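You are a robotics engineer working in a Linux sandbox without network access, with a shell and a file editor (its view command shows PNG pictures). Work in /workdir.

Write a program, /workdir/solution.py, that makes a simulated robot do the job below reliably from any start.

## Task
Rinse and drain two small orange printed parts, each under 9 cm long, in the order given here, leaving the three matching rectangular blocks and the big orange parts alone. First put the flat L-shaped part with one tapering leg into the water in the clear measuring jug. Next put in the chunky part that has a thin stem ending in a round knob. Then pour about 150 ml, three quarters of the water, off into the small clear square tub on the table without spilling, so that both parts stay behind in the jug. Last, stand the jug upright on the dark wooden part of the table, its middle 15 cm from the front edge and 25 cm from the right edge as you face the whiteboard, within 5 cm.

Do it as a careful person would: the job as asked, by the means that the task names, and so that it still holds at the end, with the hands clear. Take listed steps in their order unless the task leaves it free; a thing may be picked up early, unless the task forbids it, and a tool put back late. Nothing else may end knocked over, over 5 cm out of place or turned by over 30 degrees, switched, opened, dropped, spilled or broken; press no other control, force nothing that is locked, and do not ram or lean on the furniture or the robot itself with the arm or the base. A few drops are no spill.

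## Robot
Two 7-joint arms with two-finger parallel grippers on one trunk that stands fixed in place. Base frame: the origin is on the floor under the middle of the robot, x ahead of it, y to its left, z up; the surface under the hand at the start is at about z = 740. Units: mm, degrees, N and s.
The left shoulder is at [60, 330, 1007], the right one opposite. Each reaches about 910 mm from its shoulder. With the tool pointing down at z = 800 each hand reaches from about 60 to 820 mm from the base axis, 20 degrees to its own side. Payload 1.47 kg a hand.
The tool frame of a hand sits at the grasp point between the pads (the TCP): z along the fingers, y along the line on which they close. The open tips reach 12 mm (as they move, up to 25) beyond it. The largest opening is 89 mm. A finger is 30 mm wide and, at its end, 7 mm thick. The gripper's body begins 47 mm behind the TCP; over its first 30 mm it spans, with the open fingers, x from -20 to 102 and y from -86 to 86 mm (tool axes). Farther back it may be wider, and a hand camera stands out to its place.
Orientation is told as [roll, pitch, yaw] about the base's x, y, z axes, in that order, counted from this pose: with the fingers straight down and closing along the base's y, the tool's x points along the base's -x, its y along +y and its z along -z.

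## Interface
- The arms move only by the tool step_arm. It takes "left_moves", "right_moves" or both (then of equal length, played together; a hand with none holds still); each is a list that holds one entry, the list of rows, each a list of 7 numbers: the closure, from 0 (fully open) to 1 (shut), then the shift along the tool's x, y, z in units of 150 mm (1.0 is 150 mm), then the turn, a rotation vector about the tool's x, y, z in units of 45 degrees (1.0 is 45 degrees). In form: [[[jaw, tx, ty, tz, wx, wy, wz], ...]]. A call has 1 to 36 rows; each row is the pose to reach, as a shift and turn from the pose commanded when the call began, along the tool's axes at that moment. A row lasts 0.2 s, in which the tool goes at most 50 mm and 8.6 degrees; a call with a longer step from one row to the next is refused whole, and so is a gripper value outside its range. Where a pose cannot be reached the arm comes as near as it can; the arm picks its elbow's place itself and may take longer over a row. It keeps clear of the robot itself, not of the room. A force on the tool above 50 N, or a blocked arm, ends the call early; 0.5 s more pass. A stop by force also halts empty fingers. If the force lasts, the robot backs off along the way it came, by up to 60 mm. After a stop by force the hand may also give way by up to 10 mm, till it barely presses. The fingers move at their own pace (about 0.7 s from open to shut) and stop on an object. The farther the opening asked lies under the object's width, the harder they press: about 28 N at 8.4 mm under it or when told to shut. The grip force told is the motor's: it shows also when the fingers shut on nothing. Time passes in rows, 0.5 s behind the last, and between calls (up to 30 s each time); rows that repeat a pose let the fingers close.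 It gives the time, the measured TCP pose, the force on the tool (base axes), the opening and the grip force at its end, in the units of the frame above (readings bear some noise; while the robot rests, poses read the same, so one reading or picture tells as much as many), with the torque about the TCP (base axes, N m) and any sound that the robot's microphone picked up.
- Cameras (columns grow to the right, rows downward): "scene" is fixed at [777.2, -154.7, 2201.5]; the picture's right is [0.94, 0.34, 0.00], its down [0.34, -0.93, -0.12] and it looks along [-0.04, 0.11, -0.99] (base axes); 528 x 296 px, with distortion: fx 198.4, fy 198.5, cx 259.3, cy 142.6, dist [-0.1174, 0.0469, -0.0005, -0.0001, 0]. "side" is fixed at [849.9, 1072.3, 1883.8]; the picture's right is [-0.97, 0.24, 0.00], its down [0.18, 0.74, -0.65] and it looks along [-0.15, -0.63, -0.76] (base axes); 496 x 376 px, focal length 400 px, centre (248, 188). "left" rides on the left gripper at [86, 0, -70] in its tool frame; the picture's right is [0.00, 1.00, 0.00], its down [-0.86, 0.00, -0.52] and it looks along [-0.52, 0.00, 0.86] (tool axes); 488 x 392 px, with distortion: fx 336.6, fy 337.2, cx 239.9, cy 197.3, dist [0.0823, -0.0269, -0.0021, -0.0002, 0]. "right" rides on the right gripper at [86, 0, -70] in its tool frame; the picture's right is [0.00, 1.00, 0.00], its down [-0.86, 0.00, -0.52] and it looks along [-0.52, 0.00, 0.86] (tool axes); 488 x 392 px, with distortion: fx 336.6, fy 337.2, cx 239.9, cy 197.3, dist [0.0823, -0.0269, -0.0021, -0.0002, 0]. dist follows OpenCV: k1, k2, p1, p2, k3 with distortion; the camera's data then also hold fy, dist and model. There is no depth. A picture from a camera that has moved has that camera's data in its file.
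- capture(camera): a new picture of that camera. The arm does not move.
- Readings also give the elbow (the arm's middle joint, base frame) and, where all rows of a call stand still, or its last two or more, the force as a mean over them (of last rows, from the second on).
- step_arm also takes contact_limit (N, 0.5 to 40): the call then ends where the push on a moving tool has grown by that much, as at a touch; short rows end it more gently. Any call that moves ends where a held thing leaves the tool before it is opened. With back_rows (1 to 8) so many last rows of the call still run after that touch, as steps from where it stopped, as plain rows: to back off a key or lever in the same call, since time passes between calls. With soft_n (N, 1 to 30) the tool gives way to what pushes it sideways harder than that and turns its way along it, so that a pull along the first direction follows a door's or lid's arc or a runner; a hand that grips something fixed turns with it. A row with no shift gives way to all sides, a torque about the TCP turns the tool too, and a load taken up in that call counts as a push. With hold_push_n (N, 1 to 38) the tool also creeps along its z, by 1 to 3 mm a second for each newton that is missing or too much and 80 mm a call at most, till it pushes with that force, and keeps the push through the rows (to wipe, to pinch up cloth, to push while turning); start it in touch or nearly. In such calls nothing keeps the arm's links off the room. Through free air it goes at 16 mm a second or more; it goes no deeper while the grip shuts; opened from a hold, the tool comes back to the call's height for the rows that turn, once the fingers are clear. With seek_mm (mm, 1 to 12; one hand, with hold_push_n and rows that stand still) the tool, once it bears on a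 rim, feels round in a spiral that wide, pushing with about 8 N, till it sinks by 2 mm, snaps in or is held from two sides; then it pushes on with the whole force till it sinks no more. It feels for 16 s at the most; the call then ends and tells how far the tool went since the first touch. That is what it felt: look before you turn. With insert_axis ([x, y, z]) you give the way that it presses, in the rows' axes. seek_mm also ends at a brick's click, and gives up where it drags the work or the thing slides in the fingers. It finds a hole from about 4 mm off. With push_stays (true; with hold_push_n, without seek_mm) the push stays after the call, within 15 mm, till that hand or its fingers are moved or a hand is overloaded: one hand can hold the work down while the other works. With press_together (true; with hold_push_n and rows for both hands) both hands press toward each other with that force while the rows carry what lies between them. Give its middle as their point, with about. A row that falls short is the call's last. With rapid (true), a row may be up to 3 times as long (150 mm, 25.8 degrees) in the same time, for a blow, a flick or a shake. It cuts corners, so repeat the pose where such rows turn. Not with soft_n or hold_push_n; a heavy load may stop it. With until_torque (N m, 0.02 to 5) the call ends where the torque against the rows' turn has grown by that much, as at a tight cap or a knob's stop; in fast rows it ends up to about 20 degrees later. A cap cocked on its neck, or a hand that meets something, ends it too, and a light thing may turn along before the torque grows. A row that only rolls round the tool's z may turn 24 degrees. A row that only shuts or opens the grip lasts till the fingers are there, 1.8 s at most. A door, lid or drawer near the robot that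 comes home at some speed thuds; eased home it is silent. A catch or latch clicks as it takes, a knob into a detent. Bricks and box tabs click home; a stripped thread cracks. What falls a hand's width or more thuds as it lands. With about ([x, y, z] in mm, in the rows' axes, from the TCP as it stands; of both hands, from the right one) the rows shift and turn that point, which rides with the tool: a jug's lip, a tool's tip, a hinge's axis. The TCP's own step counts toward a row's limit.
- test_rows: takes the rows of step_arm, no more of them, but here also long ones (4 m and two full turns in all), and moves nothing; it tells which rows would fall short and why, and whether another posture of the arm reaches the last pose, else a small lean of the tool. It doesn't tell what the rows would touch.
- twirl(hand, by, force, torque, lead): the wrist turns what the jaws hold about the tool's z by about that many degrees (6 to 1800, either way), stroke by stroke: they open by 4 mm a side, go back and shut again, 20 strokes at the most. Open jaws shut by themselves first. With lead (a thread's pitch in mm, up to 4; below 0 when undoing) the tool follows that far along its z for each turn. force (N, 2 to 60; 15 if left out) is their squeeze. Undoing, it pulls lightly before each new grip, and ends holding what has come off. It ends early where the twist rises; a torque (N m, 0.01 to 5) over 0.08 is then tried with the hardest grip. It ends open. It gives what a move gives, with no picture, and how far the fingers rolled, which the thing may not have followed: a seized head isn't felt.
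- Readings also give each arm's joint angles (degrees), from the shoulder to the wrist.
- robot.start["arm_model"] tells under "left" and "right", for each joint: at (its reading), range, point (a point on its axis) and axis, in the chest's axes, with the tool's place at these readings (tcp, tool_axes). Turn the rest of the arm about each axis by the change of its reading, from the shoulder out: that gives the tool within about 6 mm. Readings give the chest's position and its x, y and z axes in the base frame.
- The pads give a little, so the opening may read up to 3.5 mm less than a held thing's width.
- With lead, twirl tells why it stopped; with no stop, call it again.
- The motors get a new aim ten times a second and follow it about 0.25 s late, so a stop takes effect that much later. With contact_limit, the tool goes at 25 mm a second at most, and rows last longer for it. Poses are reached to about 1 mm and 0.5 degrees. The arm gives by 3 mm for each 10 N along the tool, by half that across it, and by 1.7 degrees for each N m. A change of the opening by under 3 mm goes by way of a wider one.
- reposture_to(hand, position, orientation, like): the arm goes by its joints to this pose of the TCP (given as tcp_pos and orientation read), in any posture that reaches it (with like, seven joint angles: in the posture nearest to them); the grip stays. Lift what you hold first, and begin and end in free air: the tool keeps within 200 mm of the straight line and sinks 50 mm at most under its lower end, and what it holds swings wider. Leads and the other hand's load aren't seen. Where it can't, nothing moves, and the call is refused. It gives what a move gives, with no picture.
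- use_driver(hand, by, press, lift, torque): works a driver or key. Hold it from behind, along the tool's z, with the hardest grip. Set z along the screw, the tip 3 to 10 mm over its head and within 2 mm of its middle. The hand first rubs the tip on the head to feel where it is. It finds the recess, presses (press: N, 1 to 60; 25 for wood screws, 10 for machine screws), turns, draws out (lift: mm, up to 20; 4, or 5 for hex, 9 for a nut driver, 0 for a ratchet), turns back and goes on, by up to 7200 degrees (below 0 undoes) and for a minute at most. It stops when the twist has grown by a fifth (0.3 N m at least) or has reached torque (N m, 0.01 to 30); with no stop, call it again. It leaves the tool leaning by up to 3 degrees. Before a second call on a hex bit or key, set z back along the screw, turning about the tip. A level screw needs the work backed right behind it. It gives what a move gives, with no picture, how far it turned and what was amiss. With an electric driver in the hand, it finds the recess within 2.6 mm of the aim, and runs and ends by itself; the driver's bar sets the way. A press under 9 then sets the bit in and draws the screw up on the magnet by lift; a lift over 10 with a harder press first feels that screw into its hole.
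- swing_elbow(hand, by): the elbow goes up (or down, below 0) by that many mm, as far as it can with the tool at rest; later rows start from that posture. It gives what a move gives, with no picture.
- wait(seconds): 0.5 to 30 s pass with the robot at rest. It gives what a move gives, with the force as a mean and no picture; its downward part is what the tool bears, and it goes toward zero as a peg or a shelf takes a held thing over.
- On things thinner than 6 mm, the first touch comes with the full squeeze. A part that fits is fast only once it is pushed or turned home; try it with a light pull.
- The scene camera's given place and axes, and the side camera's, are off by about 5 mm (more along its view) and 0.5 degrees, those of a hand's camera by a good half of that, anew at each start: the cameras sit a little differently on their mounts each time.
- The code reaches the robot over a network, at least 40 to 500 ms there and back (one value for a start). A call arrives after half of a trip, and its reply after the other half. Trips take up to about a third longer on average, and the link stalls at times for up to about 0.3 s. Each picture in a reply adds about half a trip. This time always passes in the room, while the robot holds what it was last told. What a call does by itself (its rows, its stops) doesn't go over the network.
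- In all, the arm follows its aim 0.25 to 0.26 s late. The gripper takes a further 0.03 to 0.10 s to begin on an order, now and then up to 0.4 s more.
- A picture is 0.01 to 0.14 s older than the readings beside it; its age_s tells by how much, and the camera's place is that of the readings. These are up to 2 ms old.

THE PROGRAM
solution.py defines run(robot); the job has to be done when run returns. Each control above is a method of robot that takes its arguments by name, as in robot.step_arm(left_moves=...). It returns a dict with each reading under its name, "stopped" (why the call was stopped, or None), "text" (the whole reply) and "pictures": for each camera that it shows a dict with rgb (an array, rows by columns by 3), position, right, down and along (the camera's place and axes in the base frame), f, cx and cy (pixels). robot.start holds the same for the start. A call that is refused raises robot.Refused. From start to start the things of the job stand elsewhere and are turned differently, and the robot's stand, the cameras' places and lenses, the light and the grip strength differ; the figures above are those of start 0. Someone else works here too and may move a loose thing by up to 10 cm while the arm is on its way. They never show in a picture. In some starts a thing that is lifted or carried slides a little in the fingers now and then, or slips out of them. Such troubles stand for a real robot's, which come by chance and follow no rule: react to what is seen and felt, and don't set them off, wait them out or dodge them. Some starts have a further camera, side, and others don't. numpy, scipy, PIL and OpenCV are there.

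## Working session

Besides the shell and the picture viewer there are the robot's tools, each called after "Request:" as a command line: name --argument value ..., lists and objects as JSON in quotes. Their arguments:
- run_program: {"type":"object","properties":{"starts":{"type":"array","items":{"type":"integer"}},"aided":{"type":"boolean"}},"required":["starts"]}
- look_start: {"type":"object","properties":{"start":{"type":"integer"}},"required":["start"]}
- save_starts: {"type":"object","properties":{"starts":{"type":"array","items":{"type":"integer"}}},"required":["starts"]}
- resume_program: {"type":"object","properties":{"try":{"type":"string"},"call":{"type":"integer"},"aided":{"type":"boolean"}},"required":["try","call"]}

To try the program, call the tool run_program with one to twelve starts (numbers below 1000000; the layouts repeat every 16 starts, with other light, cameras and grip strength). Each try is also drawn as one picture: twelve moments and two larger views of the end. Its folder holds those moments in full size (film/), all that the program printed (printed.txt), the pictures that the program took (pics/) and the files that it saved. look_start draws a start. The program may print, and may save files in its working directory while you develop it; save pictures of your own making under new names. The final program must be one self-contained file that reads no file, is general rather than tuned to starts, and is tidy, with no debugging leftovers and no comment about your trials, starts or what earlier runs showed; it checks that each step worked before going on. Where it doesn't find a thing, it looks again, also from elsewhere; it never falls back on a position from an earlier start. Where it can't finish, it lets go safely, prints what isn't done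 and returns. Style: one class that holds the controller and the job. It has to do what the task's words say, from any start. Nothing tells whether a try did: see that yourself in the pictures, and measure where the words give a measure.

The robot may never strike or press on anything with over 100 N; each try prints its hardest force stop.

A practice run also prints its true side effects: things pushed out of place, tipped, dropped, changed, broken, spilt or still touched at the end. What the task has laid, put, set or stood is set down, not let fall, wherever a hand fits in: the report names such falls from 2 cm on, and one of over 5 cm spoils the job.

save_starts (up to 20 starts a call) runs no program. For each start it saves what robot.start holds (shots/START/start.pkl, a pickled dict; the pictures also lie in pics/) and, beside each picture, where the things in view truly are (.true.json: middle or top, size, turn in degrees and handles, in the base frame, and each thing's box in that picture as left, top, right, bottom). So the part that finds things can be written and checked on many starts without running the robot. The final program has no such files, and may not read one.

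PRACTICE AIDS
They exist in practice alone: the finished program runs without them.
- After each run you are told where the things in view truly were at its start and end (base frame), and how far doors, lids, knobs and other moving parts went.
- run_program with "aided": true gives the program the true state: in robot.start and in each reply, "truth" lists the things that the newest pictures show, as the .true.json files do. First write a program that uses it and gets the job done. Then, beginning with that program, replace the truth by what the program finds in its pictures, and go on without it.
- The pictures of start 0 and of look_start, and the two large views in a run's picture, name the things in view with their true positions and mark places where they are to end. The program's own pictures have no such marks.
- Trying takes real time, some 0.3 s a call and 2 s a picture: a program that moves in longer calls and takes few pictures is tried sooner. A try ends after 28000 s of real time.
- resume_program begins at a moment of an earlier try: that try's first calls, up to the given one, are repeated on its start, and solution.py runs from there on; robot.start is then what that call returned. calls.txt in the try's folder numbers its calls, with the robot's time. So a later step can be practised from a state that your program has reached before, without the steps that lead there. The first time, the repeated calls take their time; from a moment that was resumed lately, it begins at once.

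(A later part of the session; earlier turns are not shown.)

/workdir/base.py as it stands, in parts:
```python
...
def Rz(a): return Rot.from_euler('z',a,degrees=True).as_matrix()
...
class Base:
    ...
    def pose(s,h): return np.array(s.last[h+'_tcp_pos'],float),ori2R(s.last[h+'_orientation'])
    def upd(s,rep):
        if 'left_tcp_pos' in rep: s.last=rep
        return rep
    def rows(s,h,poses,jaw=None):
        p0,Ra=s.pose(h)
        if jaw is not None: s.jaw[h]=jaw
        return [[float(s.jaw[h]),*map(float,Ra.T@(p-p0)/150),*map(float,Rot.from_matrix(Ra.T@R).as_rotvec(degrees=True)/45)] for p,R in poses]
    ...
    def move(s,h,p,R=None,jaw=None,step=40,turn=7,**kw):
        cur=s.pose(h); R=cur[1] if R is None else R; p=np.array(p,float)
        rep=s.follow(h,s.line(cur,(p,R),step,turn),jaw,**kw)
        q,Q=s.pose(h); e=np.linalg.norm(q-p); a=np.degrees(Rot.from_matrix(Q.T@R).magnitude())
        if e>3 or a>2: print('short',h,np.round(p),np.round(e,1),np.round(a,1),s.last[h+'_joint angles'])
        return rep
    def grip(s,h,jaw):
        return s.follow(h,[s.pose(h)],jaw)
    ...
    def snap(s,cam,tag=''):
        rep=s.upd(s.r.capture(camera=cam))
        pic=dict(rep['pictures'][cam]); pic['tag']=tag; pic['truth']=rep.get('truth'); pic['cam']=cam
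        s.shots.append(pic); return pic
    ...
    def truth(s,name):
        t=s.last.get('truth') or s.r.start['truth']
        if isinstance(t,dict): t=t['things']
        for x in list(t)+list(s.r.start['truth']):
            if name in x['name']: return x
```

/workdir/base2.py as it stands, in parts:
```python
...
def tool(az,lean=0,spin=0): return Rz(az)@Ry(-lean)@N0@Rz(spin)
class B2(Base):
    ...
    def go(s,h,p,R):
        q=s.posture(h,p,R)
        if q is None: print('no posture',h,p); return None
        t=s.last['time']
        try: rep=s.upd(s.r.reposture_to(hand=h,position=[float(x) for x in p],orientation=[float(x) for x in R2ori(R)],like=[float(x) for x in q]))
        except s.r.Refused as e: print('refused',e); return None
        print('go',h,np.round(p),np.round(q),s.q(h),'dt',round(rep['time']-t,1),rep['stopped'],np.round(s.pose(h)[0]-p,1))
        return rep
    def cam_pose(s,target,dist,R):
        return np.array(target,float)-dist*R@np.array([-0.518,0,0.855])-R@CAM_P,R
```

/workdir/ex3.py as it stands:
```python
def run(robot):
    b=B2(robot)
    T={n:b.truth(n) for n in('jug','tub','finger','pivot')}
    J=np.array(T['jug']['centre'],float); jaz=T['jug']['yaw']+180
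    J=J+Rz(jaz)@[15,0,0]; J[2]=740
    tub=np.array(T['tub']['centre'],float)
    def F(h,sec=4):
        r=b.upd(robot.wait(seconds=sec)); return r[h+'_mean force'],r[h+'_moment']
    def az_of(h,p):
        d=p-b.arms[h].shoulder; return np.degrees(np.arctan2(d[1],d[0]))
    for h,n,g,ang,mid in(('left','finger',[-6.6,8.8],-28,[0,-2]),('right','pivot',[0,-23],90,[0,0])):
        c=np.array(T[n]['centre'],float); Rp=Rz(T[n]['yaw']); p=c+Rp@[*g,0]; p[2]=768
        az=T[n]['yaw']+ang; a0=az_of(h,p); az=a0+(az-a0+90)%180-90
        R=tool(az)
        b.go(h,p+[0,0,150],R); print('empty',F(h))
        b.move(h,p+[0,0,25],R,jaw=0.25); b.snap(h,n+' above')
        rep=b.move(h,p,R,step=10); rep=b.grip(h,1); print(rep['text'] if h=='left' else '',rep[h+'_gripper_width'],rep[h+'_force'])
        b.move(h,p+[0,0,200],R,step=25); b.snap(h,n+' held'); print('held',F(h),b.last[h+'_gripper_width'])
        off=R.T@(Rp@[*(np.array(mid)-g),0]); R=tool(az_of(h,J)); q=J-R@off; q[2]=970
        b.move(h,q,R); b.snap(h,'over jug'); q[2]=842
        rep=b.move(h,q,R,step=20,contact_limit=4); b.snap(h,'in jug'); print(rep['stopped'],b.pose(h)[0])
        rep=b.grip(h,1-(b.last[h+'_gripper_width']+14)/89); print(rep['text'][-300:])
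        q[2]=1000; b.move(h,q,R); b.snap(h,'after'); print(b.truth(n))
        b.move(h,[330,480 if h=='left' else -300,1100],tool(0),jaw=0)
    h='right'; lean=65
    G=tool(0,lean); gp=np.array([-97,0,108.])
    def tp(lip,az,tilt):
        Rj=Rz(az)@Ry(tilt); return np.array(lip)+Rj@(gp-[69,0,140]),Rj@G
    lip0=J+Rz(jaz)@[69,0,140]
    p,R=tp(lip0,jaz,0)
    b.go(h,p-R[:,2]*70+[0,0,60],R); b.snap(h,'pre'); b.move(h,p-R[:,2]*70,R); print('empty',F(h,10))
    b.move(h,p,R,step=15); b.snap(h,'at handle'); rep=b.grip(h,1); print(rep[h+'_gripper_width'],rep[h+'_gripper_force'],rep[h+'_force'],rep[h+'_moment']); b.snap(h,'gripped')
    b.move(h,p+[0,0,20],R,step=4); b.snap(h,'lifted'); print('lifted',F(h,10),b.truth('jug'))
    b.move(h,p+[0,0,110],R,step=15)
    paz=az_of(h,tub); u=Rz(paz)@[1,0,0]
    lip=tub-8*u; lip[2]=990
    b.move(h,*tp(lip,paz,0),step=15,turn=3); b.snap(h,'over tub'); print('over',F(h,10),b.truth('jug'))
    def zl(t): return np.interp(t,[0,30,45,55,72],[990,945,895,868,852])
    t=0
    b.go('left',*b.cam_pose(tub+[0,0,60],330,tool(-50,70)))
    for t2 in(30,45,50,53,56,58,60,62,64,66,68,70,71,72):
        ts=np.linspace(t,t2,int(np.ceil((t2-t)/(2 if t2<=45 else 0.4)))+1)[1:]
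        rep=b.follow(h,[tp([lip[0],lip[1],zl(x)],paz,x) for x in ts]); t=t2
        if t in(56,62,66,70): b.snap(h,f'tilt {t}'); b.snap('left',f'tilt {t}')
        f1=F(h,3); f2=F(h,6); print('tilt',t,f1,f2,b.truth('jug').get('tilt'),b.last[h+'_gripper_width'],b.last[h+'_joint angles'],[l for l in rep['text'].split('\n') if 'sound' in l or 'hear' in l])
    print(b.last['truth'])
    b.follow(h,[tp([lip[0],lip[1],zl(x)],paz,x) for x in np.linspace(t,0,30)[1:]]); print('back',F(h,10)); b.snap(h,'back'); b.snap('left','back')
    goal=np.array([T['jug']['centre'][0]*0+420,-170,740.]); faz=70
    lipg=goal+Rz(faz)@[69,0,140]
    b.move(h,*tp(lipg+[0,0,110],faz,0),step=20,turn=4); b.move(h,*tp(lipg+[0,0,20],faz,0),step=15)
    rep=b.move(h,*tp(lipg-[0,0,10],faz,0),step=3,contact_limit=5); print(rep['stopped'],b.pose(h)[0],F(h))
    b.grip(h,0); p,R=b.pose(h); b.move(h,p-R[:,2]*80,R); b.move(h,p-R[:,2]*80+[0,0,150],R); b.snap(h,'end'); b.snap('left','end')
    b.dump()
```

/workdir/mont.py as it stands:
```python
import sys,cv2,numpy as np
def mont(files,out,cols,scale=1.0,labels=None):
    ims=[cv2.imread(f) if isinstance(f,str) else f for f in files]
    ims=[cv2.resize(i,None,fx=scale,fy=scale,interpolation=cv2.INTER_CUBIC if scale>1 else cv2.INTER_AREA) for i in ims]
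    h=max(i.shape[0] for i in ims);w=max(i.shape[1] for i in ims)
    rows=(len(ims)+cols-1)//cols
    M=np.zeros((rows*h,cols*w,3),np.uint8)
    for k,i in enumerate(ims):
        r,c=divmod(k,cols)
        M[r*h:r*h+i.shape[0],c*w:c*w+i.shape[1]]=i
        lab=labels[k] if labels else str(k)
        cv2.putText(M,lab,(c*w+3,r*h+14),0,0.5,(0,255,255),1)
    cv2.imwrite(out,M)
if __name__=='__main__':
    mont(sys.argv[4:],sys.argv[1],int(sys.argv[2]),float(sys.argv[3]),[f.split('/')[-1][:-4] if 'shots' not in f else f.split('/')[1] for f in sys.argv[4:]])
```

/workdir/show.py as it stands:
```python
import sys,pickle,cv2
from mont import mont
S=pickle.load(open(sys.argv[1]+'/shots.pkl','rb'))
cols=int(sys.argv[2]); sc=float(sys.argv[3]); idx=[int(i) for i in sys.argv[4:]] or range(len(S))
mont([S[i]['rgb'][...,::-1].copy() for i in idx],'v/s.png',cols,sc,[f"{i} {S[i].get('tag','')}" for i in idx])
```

View /workdir/v/s.png

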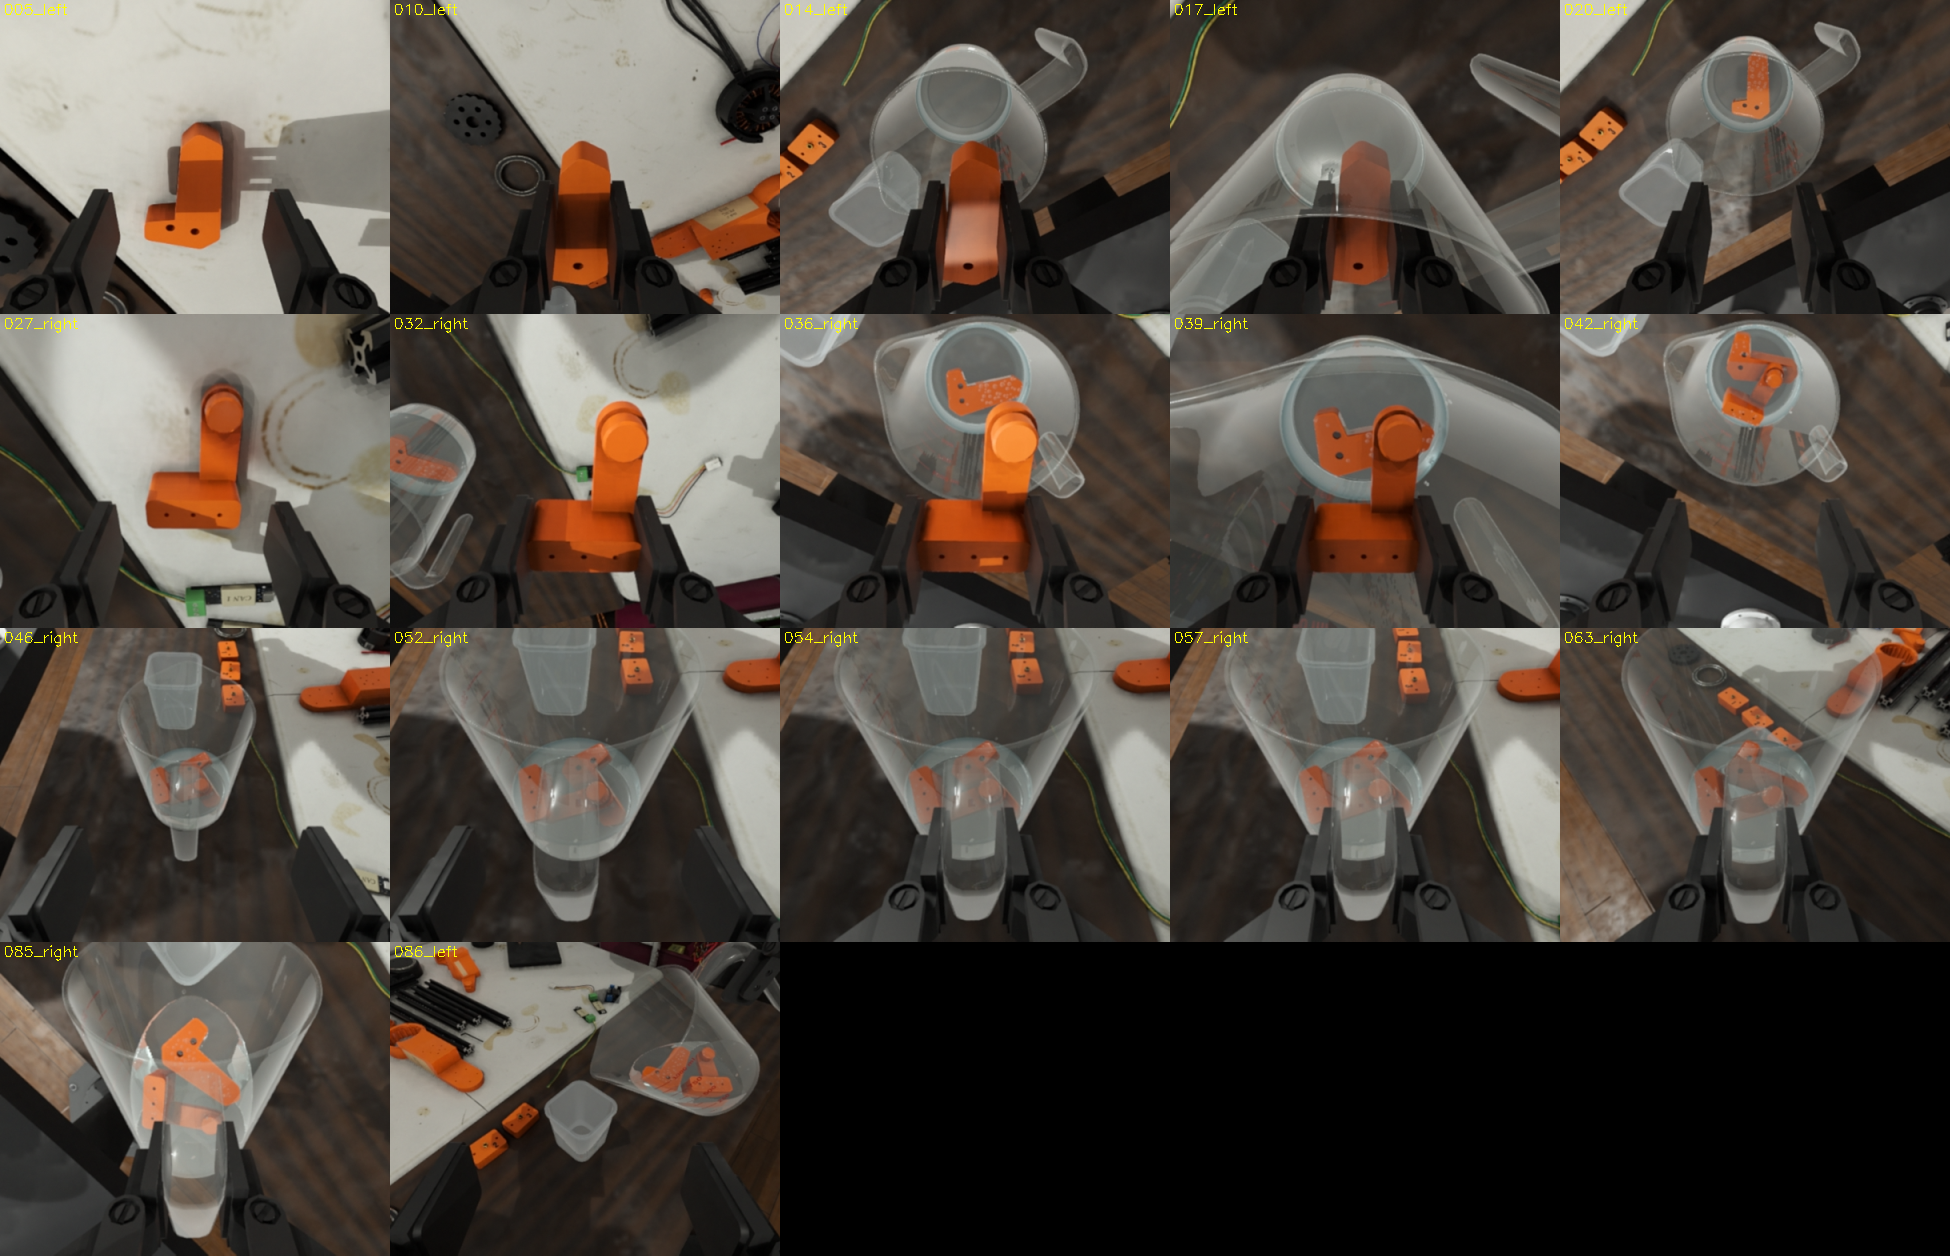

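```bash
cd /workdir; grep -n "go right" runs/005_start0/printed.txt; sed -n 30,40p runs/005_start0/calls.txt; python3 - <<'E'
s=open('ex3.py').read()
a=s.index("    for h,n,g,ang,mid"); b=s.index("    h='right'; lean=65")
s=s[:a]+s[b:]
s=s.replace("lean=65","lean=45").replace("paz=az_of(h,tub)","paz=100").replace("faz=70","faz=90")
s=s.replace("T={n:b.truth(n) for n in('jug','tub','finger','pivot')}","b.snap('scene'); T={n:b.truth(n) for n in('jug','tub')}")
s=s.replace("b.go('left',*b.cam_pose(tub+[0,0,60],330,tool(-50,70)))","""b.go('left',*b.cam_pose(tub+[0,0,90],300,tool(-20,75)))
    rep=robot.test_rows(right_moves=[b.rows(h,[tp([lip[0],lip[1],zl(x)],paz,x) for x in(20,40,60,80,100,130)])]); print(rep)""")
s=s.replace("if t in(56,62,66,70)","if t in(56,62,66,70,72)").replace("b.truth('jug').get('tilt')","np.round(np.degrees(np.arccos(-b.pose(h)[1][2,2])),1),b.truth('jug').get('tilt')")
s=s.replace("print(b.last['truth'])","")
open('ex4.py','w').write(s)
E
sed -i "s/        if 'left_tcp_pos' in rep: s.last=rep/        if 'left_tcp_pos' in rep: s.last=rep\n        elif rep.get('truth'): s.last['truth']=rep['truth']/; s/list(s.r.start\['truth'\])/list(s.r.start['truth'] or [])/; s/t=s.last.get('truth') or s.r.start\['truth'\]/t=s.last.get('truth') or []/" base.py
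cat base.py kin.py base2.py ex4.py > solution.py
```

```text
38:go right [671. -19. 918.] [ 29.  50.  -4.  51.   3.  79. -43.] [ 29.   49.9  -4.2  51.5   3.   78.7 -43.1] dt 2.9 None [-0.2 -0.5  0. ]
56:go right [ 482. -170.  938.] [ -16.    6.   10.  132.   68.   75. -136.] [ -15.     6.2    8.9  131.5   67.6   75.  -136. ] dt 4.1 None [ 0.2 -0.3 -0.4]
30 66.8 s capture
31 68.2 s step_arm
32 69.7 s step_arm
33 69.9 s capture
34 72.5 s step_arm
35 76.6 s reposture_to
36 76.8 s capture
37 78.0 s step_arm
38 88.7 s wait
39 90.4 s step_arm
40 90.6 s capture
```

Request:
resume_program --try "005_start0" --call 34 --aided true

```text
start 0: the program ran to its end; ended at 334 s after 82 calls; force stops 0; side effects: none; picture: runs/006_start0/film.png
truly, at the start (base frame, mm): printed gripper finger middle [684.0, 448.0, 747.0], turned -92.0 degrees; measuring jug middle [482.0, -25.0, 812.0], turned -90.0 degrees; printed pivot arm middle [679.0, 2.0, 753.0], turned -21.0 degrees; empty parts tub middle [457.0, 135.0, 782.0], turned -2.0 degrees; work table top [763.0, 190.0, 740.0], turned -90.0 degrees
truly, at the end (base frame, mm): printed gripper finger middle [430.0, -136.0, 800.0], turned 170.0 degrees; measuring jug middle [420.0, -186.0, 812.0], turned -90.0 degrees; printed pivot arm middle [425.0, -152.0, 767.0], turned 164.0 degrees; empty parts tub middle [457.0, 135.0, 782.0], turned -2.0 degrees; work table top [763.0, 190.0, 740.0], turned -90.0 degrees; voltage converter board middle [657.0, -224.0, 748.0], turned 118.0 degrees; harness wire middle [582.0, -571.0, 772.0]; harness wire middle [568.0, -576.0, 756.0]; bus adapter board middle [662.0, -170.0, 746.0], turned -29.0 degrees; cycloid disc middle [562.0, 480.0, 744.0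], turned -90.0 degrees; harness wire middle [590.0, -607.0, 767.0]; new ring bearing middle [562.0, 390.0, 743.0], turned -90.0 degrees; bus adapter board middle [661.0, -120.0, 746.0], turned 164.0 degrees; sticky note block middle [653.0, -525.0, 727.0], turned -82.0 degrees
truly, parts that move: motor six rotor turns from 0 (shut) to 360 (open) degrees: 0 at the start, 0 to 0 on the way, 0 at the end; block two brass insert slides from 0 (shut) to 4 (open) mm: 0 at the start, 0 to 0 on the way, 0 at the end; block three brass insert slides from 0 (shut) to 4 (open) mm: 0 at the start, 0 to 0 on the way, 0 at the end
, 8.7, 100.4, -1.8, 69.0, -61.2] []
tilt 50 ([-0.07, -0.1, -3.87], [-0.02, 0.01, 0.02]) ([-0.01, 0.01, -4.02], [-0.06, -0.02, 0.02]) 5.1 62 21.7 [31.7, 13.7, 9.1, 95.9, -6.8, 73.3, -57.3] []
tilt 53 ([-0.13, -0.1, -3.73], [0.0, -0.02, 0.01]) ([0.0, 0.08, -3.57], [-0.03, 0.0, 0.01]) 7.9 64 21.7 [33.2, 15.6, 9.3, 93.5, -9.5, 75.5, -54.9] []
tilt 56 ([0.03, -0.1, -3.23], [0.01, -0.05, -0.02]) ([-0.02, 0.14, -3.17], [0.01, 0.03, -0.01]) 11.2 68 21.7 [35.1, 18.2, 9.4, 89.9, -12.4, 78.8, -52.5] []
tilt 58 ([0.0, 0.04, -2.82], [0.03, 0.05, 0.02]) ([0.06, -0.07, -2.98], [0.06, 0.01, 0.01]) 12.7 69 21.7 [36.1, 19.0, 9.6, 88.5, -13.6, 80.6, -51.7] []
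tilt 60 ([-0.06, -0.13, -2.83], [0.06, 0.02, 0.02]) ([0.02, 0.12, -2.73], [0.02, 0.03, -0.02]) 15.2 72 21.7 [37.6, 21.3, 9.5, 84.7, -15.6, 83.9, -50.4] []
tilt 62 ([0.02, -0.18, -2.62], [0.06, 0.04, -0.01]) ([0.07, 0.08, -2.48], [0.08, 0.04, 0.01]) 17.0 73 21.7 [38.8, 22.4, 9.5, 83.0, -17.1, 85.6, -49.1] []
tilt 64 ([0.05, 0.12, -2.44], [0.07, 0.02, -0.02]) ([0.07, -0.02, -2.45], [0.08, -0.03, -0.06]) 18.9 75 21.7 [40.1, 24.3, 9.4, 80.1, -18.6, 88.2, -48.3] []
tilt 66 ([0.01, -0.13, -2.19], [0.03, 0.03, -0.02]) ([0.0, -0.05, -2.36], [0.08, 0.07, 0.0]) 21.2 78 21.7 [41.7, 26.5, 9.3, 76.8, -20.2, 91.2, -47.3] []
tilt 68 ([0.16, 0.17, -2.33], [0.07, 0.02, 0.02]) ([-0.01, 0.01, -2.49], [0.08, 0.02, 0.03]) 22.9 79 21.7 [42.8, 28.7, 9.2, 73.3, -21.1, 94.1, -47.2] []
tilt 70 ([0.1, 0.06, -2.51], [0.08, 0.03, -0.01]) ([0.01, 0.01, -2.54], [0.08, 0.08, -0.02]) 25.0 81 21.7 [44.4, 30.4, 8.9, 70.8, -22.8, 96.4, -46.2] []
tilt 71 ([-0.02, 0.15, -2.26], [0.09, -0.01, 0.0]) ([-0.03, -0.05, -2.35], [0.06, 0.02, 0.02]) 25.9 82 21.7 [45.1, 32.0, 8.8, 68.2, -23.3, 98.2, -46.4] []
tilt 72 ([0.05, 0.09, -2.08], [0.06, 0.01, -0.01]) ([-0.01, 0.03, -2.08], [0.05, 0.01, -0.02]) 27.0 83 21.7 [46.0, 33.2, 8.6, 66.7, -24.1, 99.4, -45.9] []
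back ([-0.1, 0.07, -2.22], [-0.17, -0.05, 0.03])
short right [ 420. -267.  868.] 3.0 1.0 [-1.8, -1.3, -12.3, 142.9, 50.7, 63.9, -138.0]
STOP stopped in row 9 (right hand): the force on the tool changed by as much as was asked; the commanded pose now lies on the row's line, as far along as the tool got
short right [ 420. -267.  838.] 9.0 0.2 [-1.3, 1.4, -11.6, 143.7, 52.7, 61.0, -140.3]
stopped in row 9 (right hand): the force on the tool changed by as much as was asked; the commanded pose now lies on the row's line, as far along as the tool got [ 420.1 -266.8  847. ] ([-0.16, 0.21, 0.36], [0.16, 0.04, -0.02])
```

```bash
cd /workdir; head -14 runs/006_start0/printed.txt | cut -c1-900; python3 show.py runs/006_start0 5 0.8 2 4 5 6 8 7 9 11 13 15 10 12 16 17 18
```

```text
go right [ 480. -160.  957.] [   7.   -3.   -4.  130.   52.   63. -117.] [   8.2   -3.1   -5.1  130.3   51.9   63.2 -116.8] dt 3.8 None [ 0.4 -0.4  0.2]
empty ([-0.04, 0.0, 0.08], [-0.01, 0.01, -0.01])
21.7 28.2 [-0.2, -0.3, -0.3] [-0.02, 0.03, -0.01]
lifted ([0.03, 0.12, -3.31], [-0.18, -0.01, 0.02]) {'name': 'measuring jug', 'centre': [479.0, -35.0, 821.0], 'size': [173.0, 120.0, 145.0], 'yaw': -89.0, 'tilt': 8, 'foot_top_z': [736.0, 905.0], 'handles': [[480.0, -113.0, 840.0]]}
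over ([-0.01, 0.06, -4.0], [-0.32, -0.08, -0.01]) {'name': 'measuring jug', 'centre': [475.0, 40.0, 908.0], 'size': [173.0, 120.0, 145.0], 'yaw': -80.0, 'tilt': 11, 'foot_top_z': [821.0, 996.0], 'handles': [[488.0, -36.0, 930.0]]}
no posture left [304.59771434 190.46989561 987.30500426]
{'stopped': None, 'text': 'right hand would fall short: row 5, 6 (row 5: the arm is stretched; short by 49.0 mm and 16.0 degrees; no clear posture reaches the last pose from here)', 'right hand would fall short': 'row 5, 6 (row 5: the arm is stretched; short by 49.0 mm and 16.0 degrees; no clear posture reaches the last pose from here)', 'truth': [{'name': 'printed gripper finger', 'centre': [489.0, 62.0, 865.0], 'size': [68.0, 64.0, 15.0], 'yaw': 176.0, 'tilt': 0, 'foot_top_z': [858.0, 873.0]}, {'name': 'measuring jug', 'centre': [475.0, 40.0, 908.0], 'size': [173.0, 120.0, 145.0], 'yaw': -80.0, 'tilt': 11, 'foot_top_z': [821.0, 996.0], 'handles': [[488.0, -36.0, 930.0]]}, {'name': 'printed pivot arm', 'centre': [476.0, 32.0, 871.0], 'size': [46.0, 65.0, 26.0], 'yaw': -88.0, 'tilt': 16, 'foot_top_z': [848.0, 894.0]}, {'name': 'empty parts tub', 'centre': [457.0, 135.0, 782.0], 'size': [
tilt 30 ([-0.06, -0.01, -3.85], [-0.17, -0.03, 0.03]) ([0.13, 0.15, -3.98], [-0.16, -0.02, -0.02]) 15.0 41 21.7 [23.1, 4.9, 6.5, 107.6, 15.3, 63.7, -77.2] []
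tilt 45 ([-0.05, -0.01, -3.93], [-0.03, 0.02, -0.02]) ([0.04, 0.04, -3.88], [-0.06, -0.04, -0.02]) 0.2 56 21.7 [29.2, 10.6, 8.7, 100.4, -1.8, 69.0, -61.2] []
tilt 50 ([-0.07, -0.1, -3.87], [-0.02, 0.01, 0.02]) ([-0.01, 0.01, -4.02], [-0.06, -0.02, 0.02]) 5.1 62 21.7 [31.7, 13.7, 9.1, 95.9, -6.8, 73.3, -57.3] []
tilt 53 ([-0.13, -0.1, -3.73], [0.0, -0.02, 0.01]) ([0.0, 0.08, -3.57], [-0.03, 0.0, 0.01]) 7.9 64 21.7 [33.2, 15.6, 9.3, 93.5, -9.5, 75.5, -54.9] []
tilt 56 ([0.03, -0.1, -3.23], [0.01, -0.05, -0.02]) ([-0.02, 0.14, -3.17], [0.01, 0.03, -0.01]) 11.2 68 21.7 [35.1, 18.2, 9.4, 89.9, -12.4, 78.8, -52.5] []
tilt 58 ([0.0, 0.04, -2.82], [0.03, 0.05, 0.02]) ([0.06, -0.07, -2.98], [0.06, 0.01, 0.01]) 12.7 69 21.7 [36.1, 19.0, 9.6, 88.5, -13.6, 80.6, -51.7] []
tilt 60 ([-0.06, -0.13, -2.83], [0.06, 0.02, 0.02]) ([0.02, 0.12, -2.73], [0.02, 0.03, -0.02]) 15.2 72 21.7 [37.6, 21.3, 9.5, 84.7, -15.6, 83.9, -50.4] []
```

View /workdir/v/s.png

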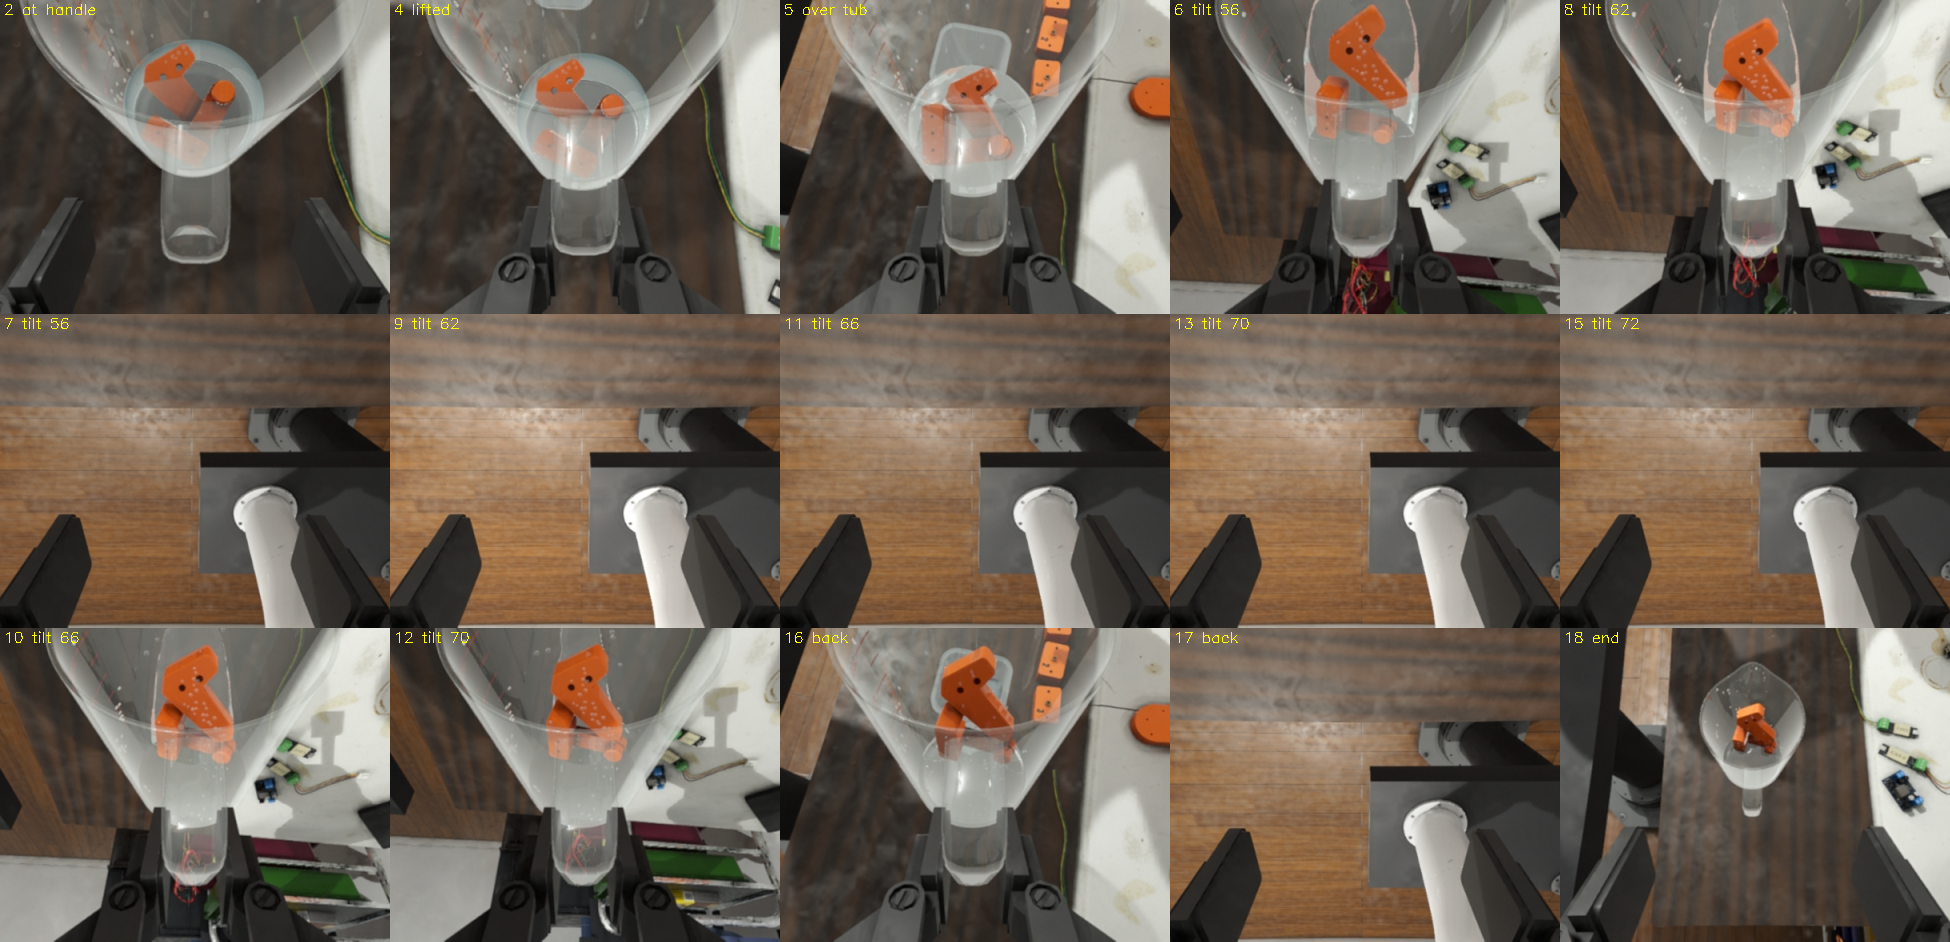

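```bash
cd /workdir; cat > ex5.py <<'E'
def run(robot):
    b=B2(robot); h='right'; b.snap('scene')
    def F(h,sec=1):
        r=b.upd(robot.wait(seconds=sec)); return r[h+'_mean force'],r[h+'_moment']
    first=True
    for lean in(30,45,60,75):
      for gx,gz in((-97,108),(-97,122),(-90,128),(-84,140),(-104,120),(-100,92),(-100,72),(-92,100)):
        if gz<90 and lean<50 or gx>-88 and lean>50: continue
        T=b.truth('jug'); jaz=T['yaw']+180; J=np.array(T['centre'],float)+Rz(jaz)@[15,0,0]; J[2]=740
        p=J+Rz(jaz)@[gx,0,gz]; R=tool(jaz,lean)
        if first: b.go(h,p-R[:,2]*60+[0,0,60],R); first=False
        b.move(h,p-R[:,2]*30,R,jaw=0.4,step=15,turn=3); b.move(h,p,R,step=8); b.move(h,p,R); rep=b.grip(h,1); w=rep[h+'_gripper_width']; gf=rep[h+'_gripper_force']; f0=rep[h+'_force']
        b.move(h,p+[0,0,30],R,step=4); F(h,2); t=b.truth('jug'); b.move(h,p,R,step=4); b.grip(h,0.5); b.grip(h,1)
        ms=[]
        for a in(2,4,6,8):
            b.move(h,p,tool(jaz,lean-a),turn=1); m=np.mean([F(h,0.5)[1] for _ in range(2)],0); ms.append(round(float(m@(Rz(jaz)@[0,1,0])),2))
        b.grip(h,0.4)
        print(lean,gx,gz,'w',w,gf,f0,'tilt',t['tilt'],t['foot_top_z'],'slip torque',ms)
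E
cat base.py kin.py base2.py ex5.py > solution.py
```

```text
(no output)
```

Request:
resume_program --try "005_start0" --call 34 --aided true

```text
start 0: the program ran to its end; ended at 962 s after 618 calls; force stops 0; side effects: none; picture: runs/007_start0/film.png
truly, at the start (base frame, mm): printed gripper finger middle [684.0, 448.0, 747.0], turned -92.0 degrees; measuring jug middle [482.0, -25.0, 812.0], turned -90.0 degrees; printed pivot arm middle [679.0, 2.0, 753.0], turned -21.0 degrees; empty parts tub middle [457.0, 135.0, 782.0], turned -2.0 degrees; work table top [763.0, 190.0, 740.0], turned -90.0 degrees
truly, at the end (base frame, mm): printed gripper finger middle [502.0, -48.0, 771.0], turned 168.0 degrees; measuring jug middle [485.0, -75.0, 812.0], turned -92.0 degrees; printed pivot arm middle [485.0, -75.0, 777.0], turned -95.0 degrees; empty parts tub middle [457.0, 135.0, 782.0], turned -2.0 degrees; work table top [763.0, 190.0, 740.0], turned -90.0 degrees; signal wire middle [594.0, -16.0, 741.0]; bus adapter board middle [661.0, -120.0, 746.0], turned 164.0 degrees; signal wire middle [596.0, -14.0, 741.0]; bus adapter board middle [662.0, -170.0, 746.0], turned -29.0 degrees; voltage converter board middle [657.0, -224.0, 748.0], turned 118.0 degrees; block three brass insert middle [550.0, 170.0, 757.0], slid to 0.0 (shut 0.0, open 4.0); printed mount block middle [550.0, 170.0, 748.0], turned -87.0 degrees; printed mount block middle [550.0, 235.0, 748.0], turned -95.0 degrees; sticky note block middle [653.0, -525.0, 727.0], turned -82.0 degrees; cycloid disc middle [562.0, 480.0, 744.0], turned -90.0 degrees; harness wire middle [582.0, -571.0, 772.0]
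truly, parts that move: block three brass insert slides from 0 (shut) to 4 (open) mm: 0 at the start, 0 to 0 on the way, 0 at the end
.1, 133.0, 71.7, 66.7, -143.0]
60 -97 108 w 21.5 27.6 [0.0, -0.5, -0.2] tilt 1 [766.0, 915.0] slip torque [-0.36, -0.34, -0.26, -0.26]
short right [ 481. -164.  877.] 3.0 1.0 [1.5, 10.7, -3.9, 133.9, 70.6, 66.4, -140.9]
60 -97 122 w 21.7 27.3 [0.0, -0.4, -0.8] tilt 1 [766.0, 914.0] slip torque [-0.44, -0.49, -0.49, -0.47]
short right [ 481. -158.  883.] 4.9 1.1 [1.7, 10.3, -3.3, 133.6, 70.4, 66.2, -139.6]
60 -90 128 w 22.1 28.1 [-0.3, 0.0, 0.2] tilt 0 [769.0, 916.0] slip torque [-0.37, -0.45, -0.5, -0.5]
short right [ 481. -173.  875.] 5.0 1.1 [0.4, 11.3, -3.7, 133.5, 69.6, 66.9, -141.1]
60 -104 120 w 21.6 28.1 [0.0, 0.4, 2.3] tilt 0 [769.0, 915.0] slip torque [-0.44, -0.43, -0.46, -0.44]
short right [ 481. -172.  847.] 3.9 1.1 [-0.3, 15.6, -3.1, 132.9, 71.1, 65.8, -144.6]
60 -100 92 w 21.5 27.4 [0.1, 0.4, 0.0] tilt 5 [756.0, 915.0] slip torque [-0.22, -0.24, -0.23, -0.21]
60 -100 72 w 21.8 28.4 [-0.8, -1.0, 0.3] tilt 12 [735.0, 913.0] slip torque [-0.09, -0.11, -0.18, -0.2]
short right [ 481. -167.  855.] 3.9 0.4 [-1.2, 14.5, -2.0, 133.3, 71.6, 66.3, -144.1]
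60 -92 100 w 21.8 27.7 [0.7, -0.3, 0.4] tilt 0 [768.0, 915.0] slip torque [-0.29, -0.27, -0.28, -0.22]
75 -97 108 w 21.7 27.9 [0.5, -0.6, -0.7] tilt 0 [768.0, 915.0] slip torque [-0.41, -0.43, -0.45, -0.39]
short right [ 482. -148.  862.] 3.3 0.8 [-4.7, 18.2, 0.7, 131.7, 76.8, 73.8, -148.8]
short right [ 482. -148.  862.] 3.9 0.0 [-3.8, 16.7, 0.6, 132.1, 75.7, 71.5, -146.9]
75 -97 122 w 22.1 28.1 [0.9, -0.5, 0.3] tilt 0 [768.0, 914.0] slip torque [-0.25, -0.44, -0.57, -0.58]
short right [ 482. -173.  876.] 11.0 1.6 [-8.1, 20.5, -0.8, 131.1, 75.6, 79.5, -150.7]
short right [ 483. -144.  868.] 3.2 0.7 [-4.7, 17.4, 1.3, 131.7, 76.9, 73.5, -147.7]
short right [ 483. -144.  868.] 4.0 0.4 [-3.9, 15.8, 1.4, 132.2, 76.1, 71.2, -146.3]
75 -90 128 w 22.1 28.2 [-0.3, -0.4, -0.6] tilt 18 [734.0, 926.0] slip torque [-0.22, -0.4, -0.52, -0.61]
short right [ 483. -189.  868.] 9.9 1.4 [-9.8, 22.0, -1.3, 130.1, 74.0, 80.7, -151.5]
75 -104 120 w 21.9 28.0 [-0.5, 0.7, 0.0] tilt 1 [767.0, 915.0] slip torque [-0.41, -0.42, -0.46, -0.47]
short right [ 483. -185.  840.] 4.5 0.9 [-10.3, 26.3, -0.5, 128.5, 74.4, 80.0, -154.7]
75 -100 92 w 21.6 27.3 [-0.1, 0.2, 0.8] tilt 1 [768.0, 916.0] slip torque [-0.38, -0.35, -0.31, -0.32]
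75 -100 72 w 21.6 27.7 [0.1, -0.4, 0.4] tilt 0 [768.0, 914.0] slip torque [-0.2, -0.21, -0.2, -0.14]
75 -92 100 w 21.2 27.9 [0.9, 0.2, 0.8] tilt 0 [770.0, 915.0] slip torque [-0.47, -0.39, -0.35, -0.2]
```

```bash
cd /workdir; grep -v short runs/007_start0/printed.txt
```

```text
go right [ 480. -141.  960.] [ 15.  -5.  -2. 128.  36.  56. -99.] [ 17.8  -5.1  -5.3 128.5  35.6  55.8 -98.9] dt 3.6 None [ 0. -0.  0.]
30 -97 108 w 22.2 27.1 [0.2, 0.2, 0.1] tilt 13 [735.0, 914.0] slip torque [-0.12, -0.09, -0.06, -0.06]
30 -97 122 w 21.9 28.2 [-0.2, -0.1, 0.7] tilt 13 [734.0, 916.0] slip torque [-0.09, -0.07, -0.13, -0.06]
30 -90 128 w 21.6 27.6 [-0.2, -0.2, -0.1] tilt 7 [749.0, 915.0] slip torque [-0.22, -0.18, -0.1, -0.05]
30 -84 140 w 21.6 28.4 [-0.9, 0.3, 0.3] tilt 0 [771.0, 916.0] slip torque [-0.38, -0.42, -0.3, -0.31]
30 -104 120 w 21.9 27.9 [-0.3, 0.0, -0.3] tilt 13 [735.0, 914.0] slip torque [-0.1, -0.14, -0.1, -0.14]
30 -100 92 w 22.0 27.8 [0.0, 0.5, -0.8] tilt 13 [735.0, 915.0] slip torque [-0.05, -0.13, -0.14, -0.1]
30 -92 100 w 22.2 27.5 [0.7, -1.0, 0.0] tilt 13 [734.0, 915.0] slip torque [-0.04, -0.02, -0.03, -0.06]
45 -97 108 w 21.9 27.7 [-0.9, -0.7, -0.1] tilt 9 [745.0, 915.0] slip torque [-0.16, -0.12, -0.12, -0.16]
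45 -97 122 w 22.2 27.8 [0.1, 0.6, 0.2] tilt 2 [766.0, 916.0] slip torque [-0.3, -0.25, -0.31, -0.32]
45 -90 128 w 21.7 28.2 [0.7, 1.4, -0.1] tilt 1 [770.0, 917.0] slip torque [-0.44, -0.39, -0.32, -0.28]
45 -84 140 w 21.9 27.7 [0.6, -0.9, 0.8] tilt 20 [732.0, 927.0] slip torque [-0.34, -0.47, -0.54, -0.64]
45 -104 120 w 22.1 27.9 [0.1, -0.4, -0.1] tilt 13 [734.0, 914.0] slip torque [-0.14, -0.13, -0.16, -0.11]
45 -100 92 w 21.8 28.0 [0.0, 0.5, 0.4] tilt 13 [734.0, 916.0] slip torque [-0.06, -0.05, -0.05, -0.09]
45 -92 100 w 21.6 27.6 [0.6, -0.2, 0.7] tilt 8 [749.0, 916.0] slip torque [-0.07, -0.13, -0.1, -0.2]
60 -97 108 w 21.5 27.6 [0.0, -0.5, -0.2] tilt 1 [766.0, 915.0] slip torque [-0.36, -0.34, -0.26, -0.26]
60 -97 122 w 21.7 27.3 [0.0, -0.4, -0.8] tilt 1 [766.0, 914.0] slip torque [-0.44, -0.49, -0.49, -0.47]
60 -90 128 w 22.1 28.1 [-0.3, 0.0, 0.2] tilt 0 [769.0, 916.0] slip torque [-0.37, -0.45, -0.5, -0.5]
60 -104 120 w 21.6 28.1 [0.0, 0.4, 2.3] tilt 0 [769.0, 915.0] slip torque [-0.44, -0.43, -0.46, -0.44]
60 -100 92 w 21.5 27.4 [0.1, 0.4, 0.0] tilt 5 [756.0, 915.0] slip torque [-0.22, -0.24, -0.23, -0.21]
60 -100 72 w 21.8 28.4 [-0.8, -1.0, 0.3] tilt 12 [735.0, 913.0] slip torque [-0.09, -0.11, -0.18, -0.2]
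60 -92 100 w 21.8 27.7 [0.7, -0.3, 0.4] tilt 0 [768.0, 915.0] slip torque [-0.29, -0.27, -0.28, -0.22]
75 -97 108 w 21.7 27.9 [0.5, -0.6, -0.7] tilt 0 [768.0, 915.0] slip torque [-0.41, -0.43, -0.45, -0.39]
75 -97 122 w 22.1 28.1 [0.9, -0.5, 0.3] tilt 0 [768.0, 914.0] slip torque [-0.25, -0.44, -0.57, -0.58]
75 -90 128 w 22.1 28.2 [-0.3, -0.4, -0.6] tilt 18 [734.0, 926.0] slip torque [-0.22, -0.4, -0.52, -0.61]
75 -104 120 w 21.9 28.0 [-0.5, 0.7, 0.0] tilt 1 [767.0, 915.0] slip torque [-0.41, -0.42, -0.46, -0.47]
75 -100 92 w 21.6 27.3 [-0.1, 0.2, 0.8] tilt 1 [768.0, 916.0] slip torque [-0.38, -0.35, -0.31, -0.32]
75 -100 72 w 21.6 27.7 [0.1, -0.4, 0.4] tilt 0 [768.0, 914.0] slip torque [-0.2, -0.21, -0.2, -0.14]
75 -92 100 w 21.2 27.9 [0.9, 0.2, 0.8] tilt 0 [770.0, 915.0] slip torque [-0.47, -0.39, -0.35, -0.2]
```

```bash
cd /workdir; ls -l --time-style=full-iso ex*.py runs/*/printed.txt runs/*/solution.py | awk '{print $7,$9}' | sort; ls -ld --time-style=full-iso runs/* | awk '{print $7,$9}'
```

```text
18:08:40.674836679 ex1.py
18:09:16.408725743 runs/002_start0/solution.py
18:10:24.724049144 runs/002_start0/printed.txt
18:12:28.442727431 runs/003_start0/solution.py
18:12:35.102844759 runs/003_start0/printed.txt
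18:13:21.290846350 ex2.py
18:13:48.444942638 runs/004_start0/solution.py
18:14:21.930848440 runs/004_start0/printed.txt
18:17:14.656835228 ex3.py
18:17:50.251568341 runs/005_start0/solution.py
18:27:36.406875821 runs/005_start0/printed.txt
18:30:04.679787042 ex4.py
18:30:43.895046603 runs/006_start0/solution.py
19:02:31.142948015 runs/006_start0/printed.txt
19:06:16.530955783 ex5.py
19:06:41.600770462 runs/007_start0/solution.py
19:45:53.531037705 runs/007_start0/printed.txt
18:10:34.738840610 runs/002_start0
18:13:12.178846036 runs/003_start0
18:15:06.138849964 runs/004_start0
18:28:31.906877734 runs/005_start0
19:03:54.066950873 runs/006_start0
19:47:34.627041189 runs/007_start0
```

```bash
cd /workdir; ls runs/006_start0/film; python3 -c "
import cv2,glob
for f in sorted(glob.glob('runs/006_start0/film/*.png'))[:20]: print(f,cv2.imread(f).shape,end='; ')"
```

```text
00_0s.png
01_25s.png
02_47s.png
03_67s.png
04_78s.png
05_106s.png
06_137s.png
07_174s.png
08_212s.png
09_249s.png
10_298s.png
11_334s.png
runs/006_start0/film/00_0s.png (400, 640, 3); runs/006_start0/film/01_25s.png (400, 640, 3); runs/006_start0/film/02_47s.png (400, 640, 3); runs/006_start0/film/03_67s.png (400, 640, 3); runs/006_start0/film/04_78s.png (400, 640, 3); runs/006_start0/film/05_106s.png (400, 640, 3); runs/006_start0/film/06_137s.png (400, 640, 3); runs/006_start0/film/07_174s.png (400, 640, 3); runs/006_start0/film/08_212s.png (400, 640, 3); runs/006_start0/film/09_249s.png (400, 640, 3); runs/006_start0/film/10_298s.png (400, 640, 3); runs/006_start0/film/11_334s.png (400, 640, 3); 
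```

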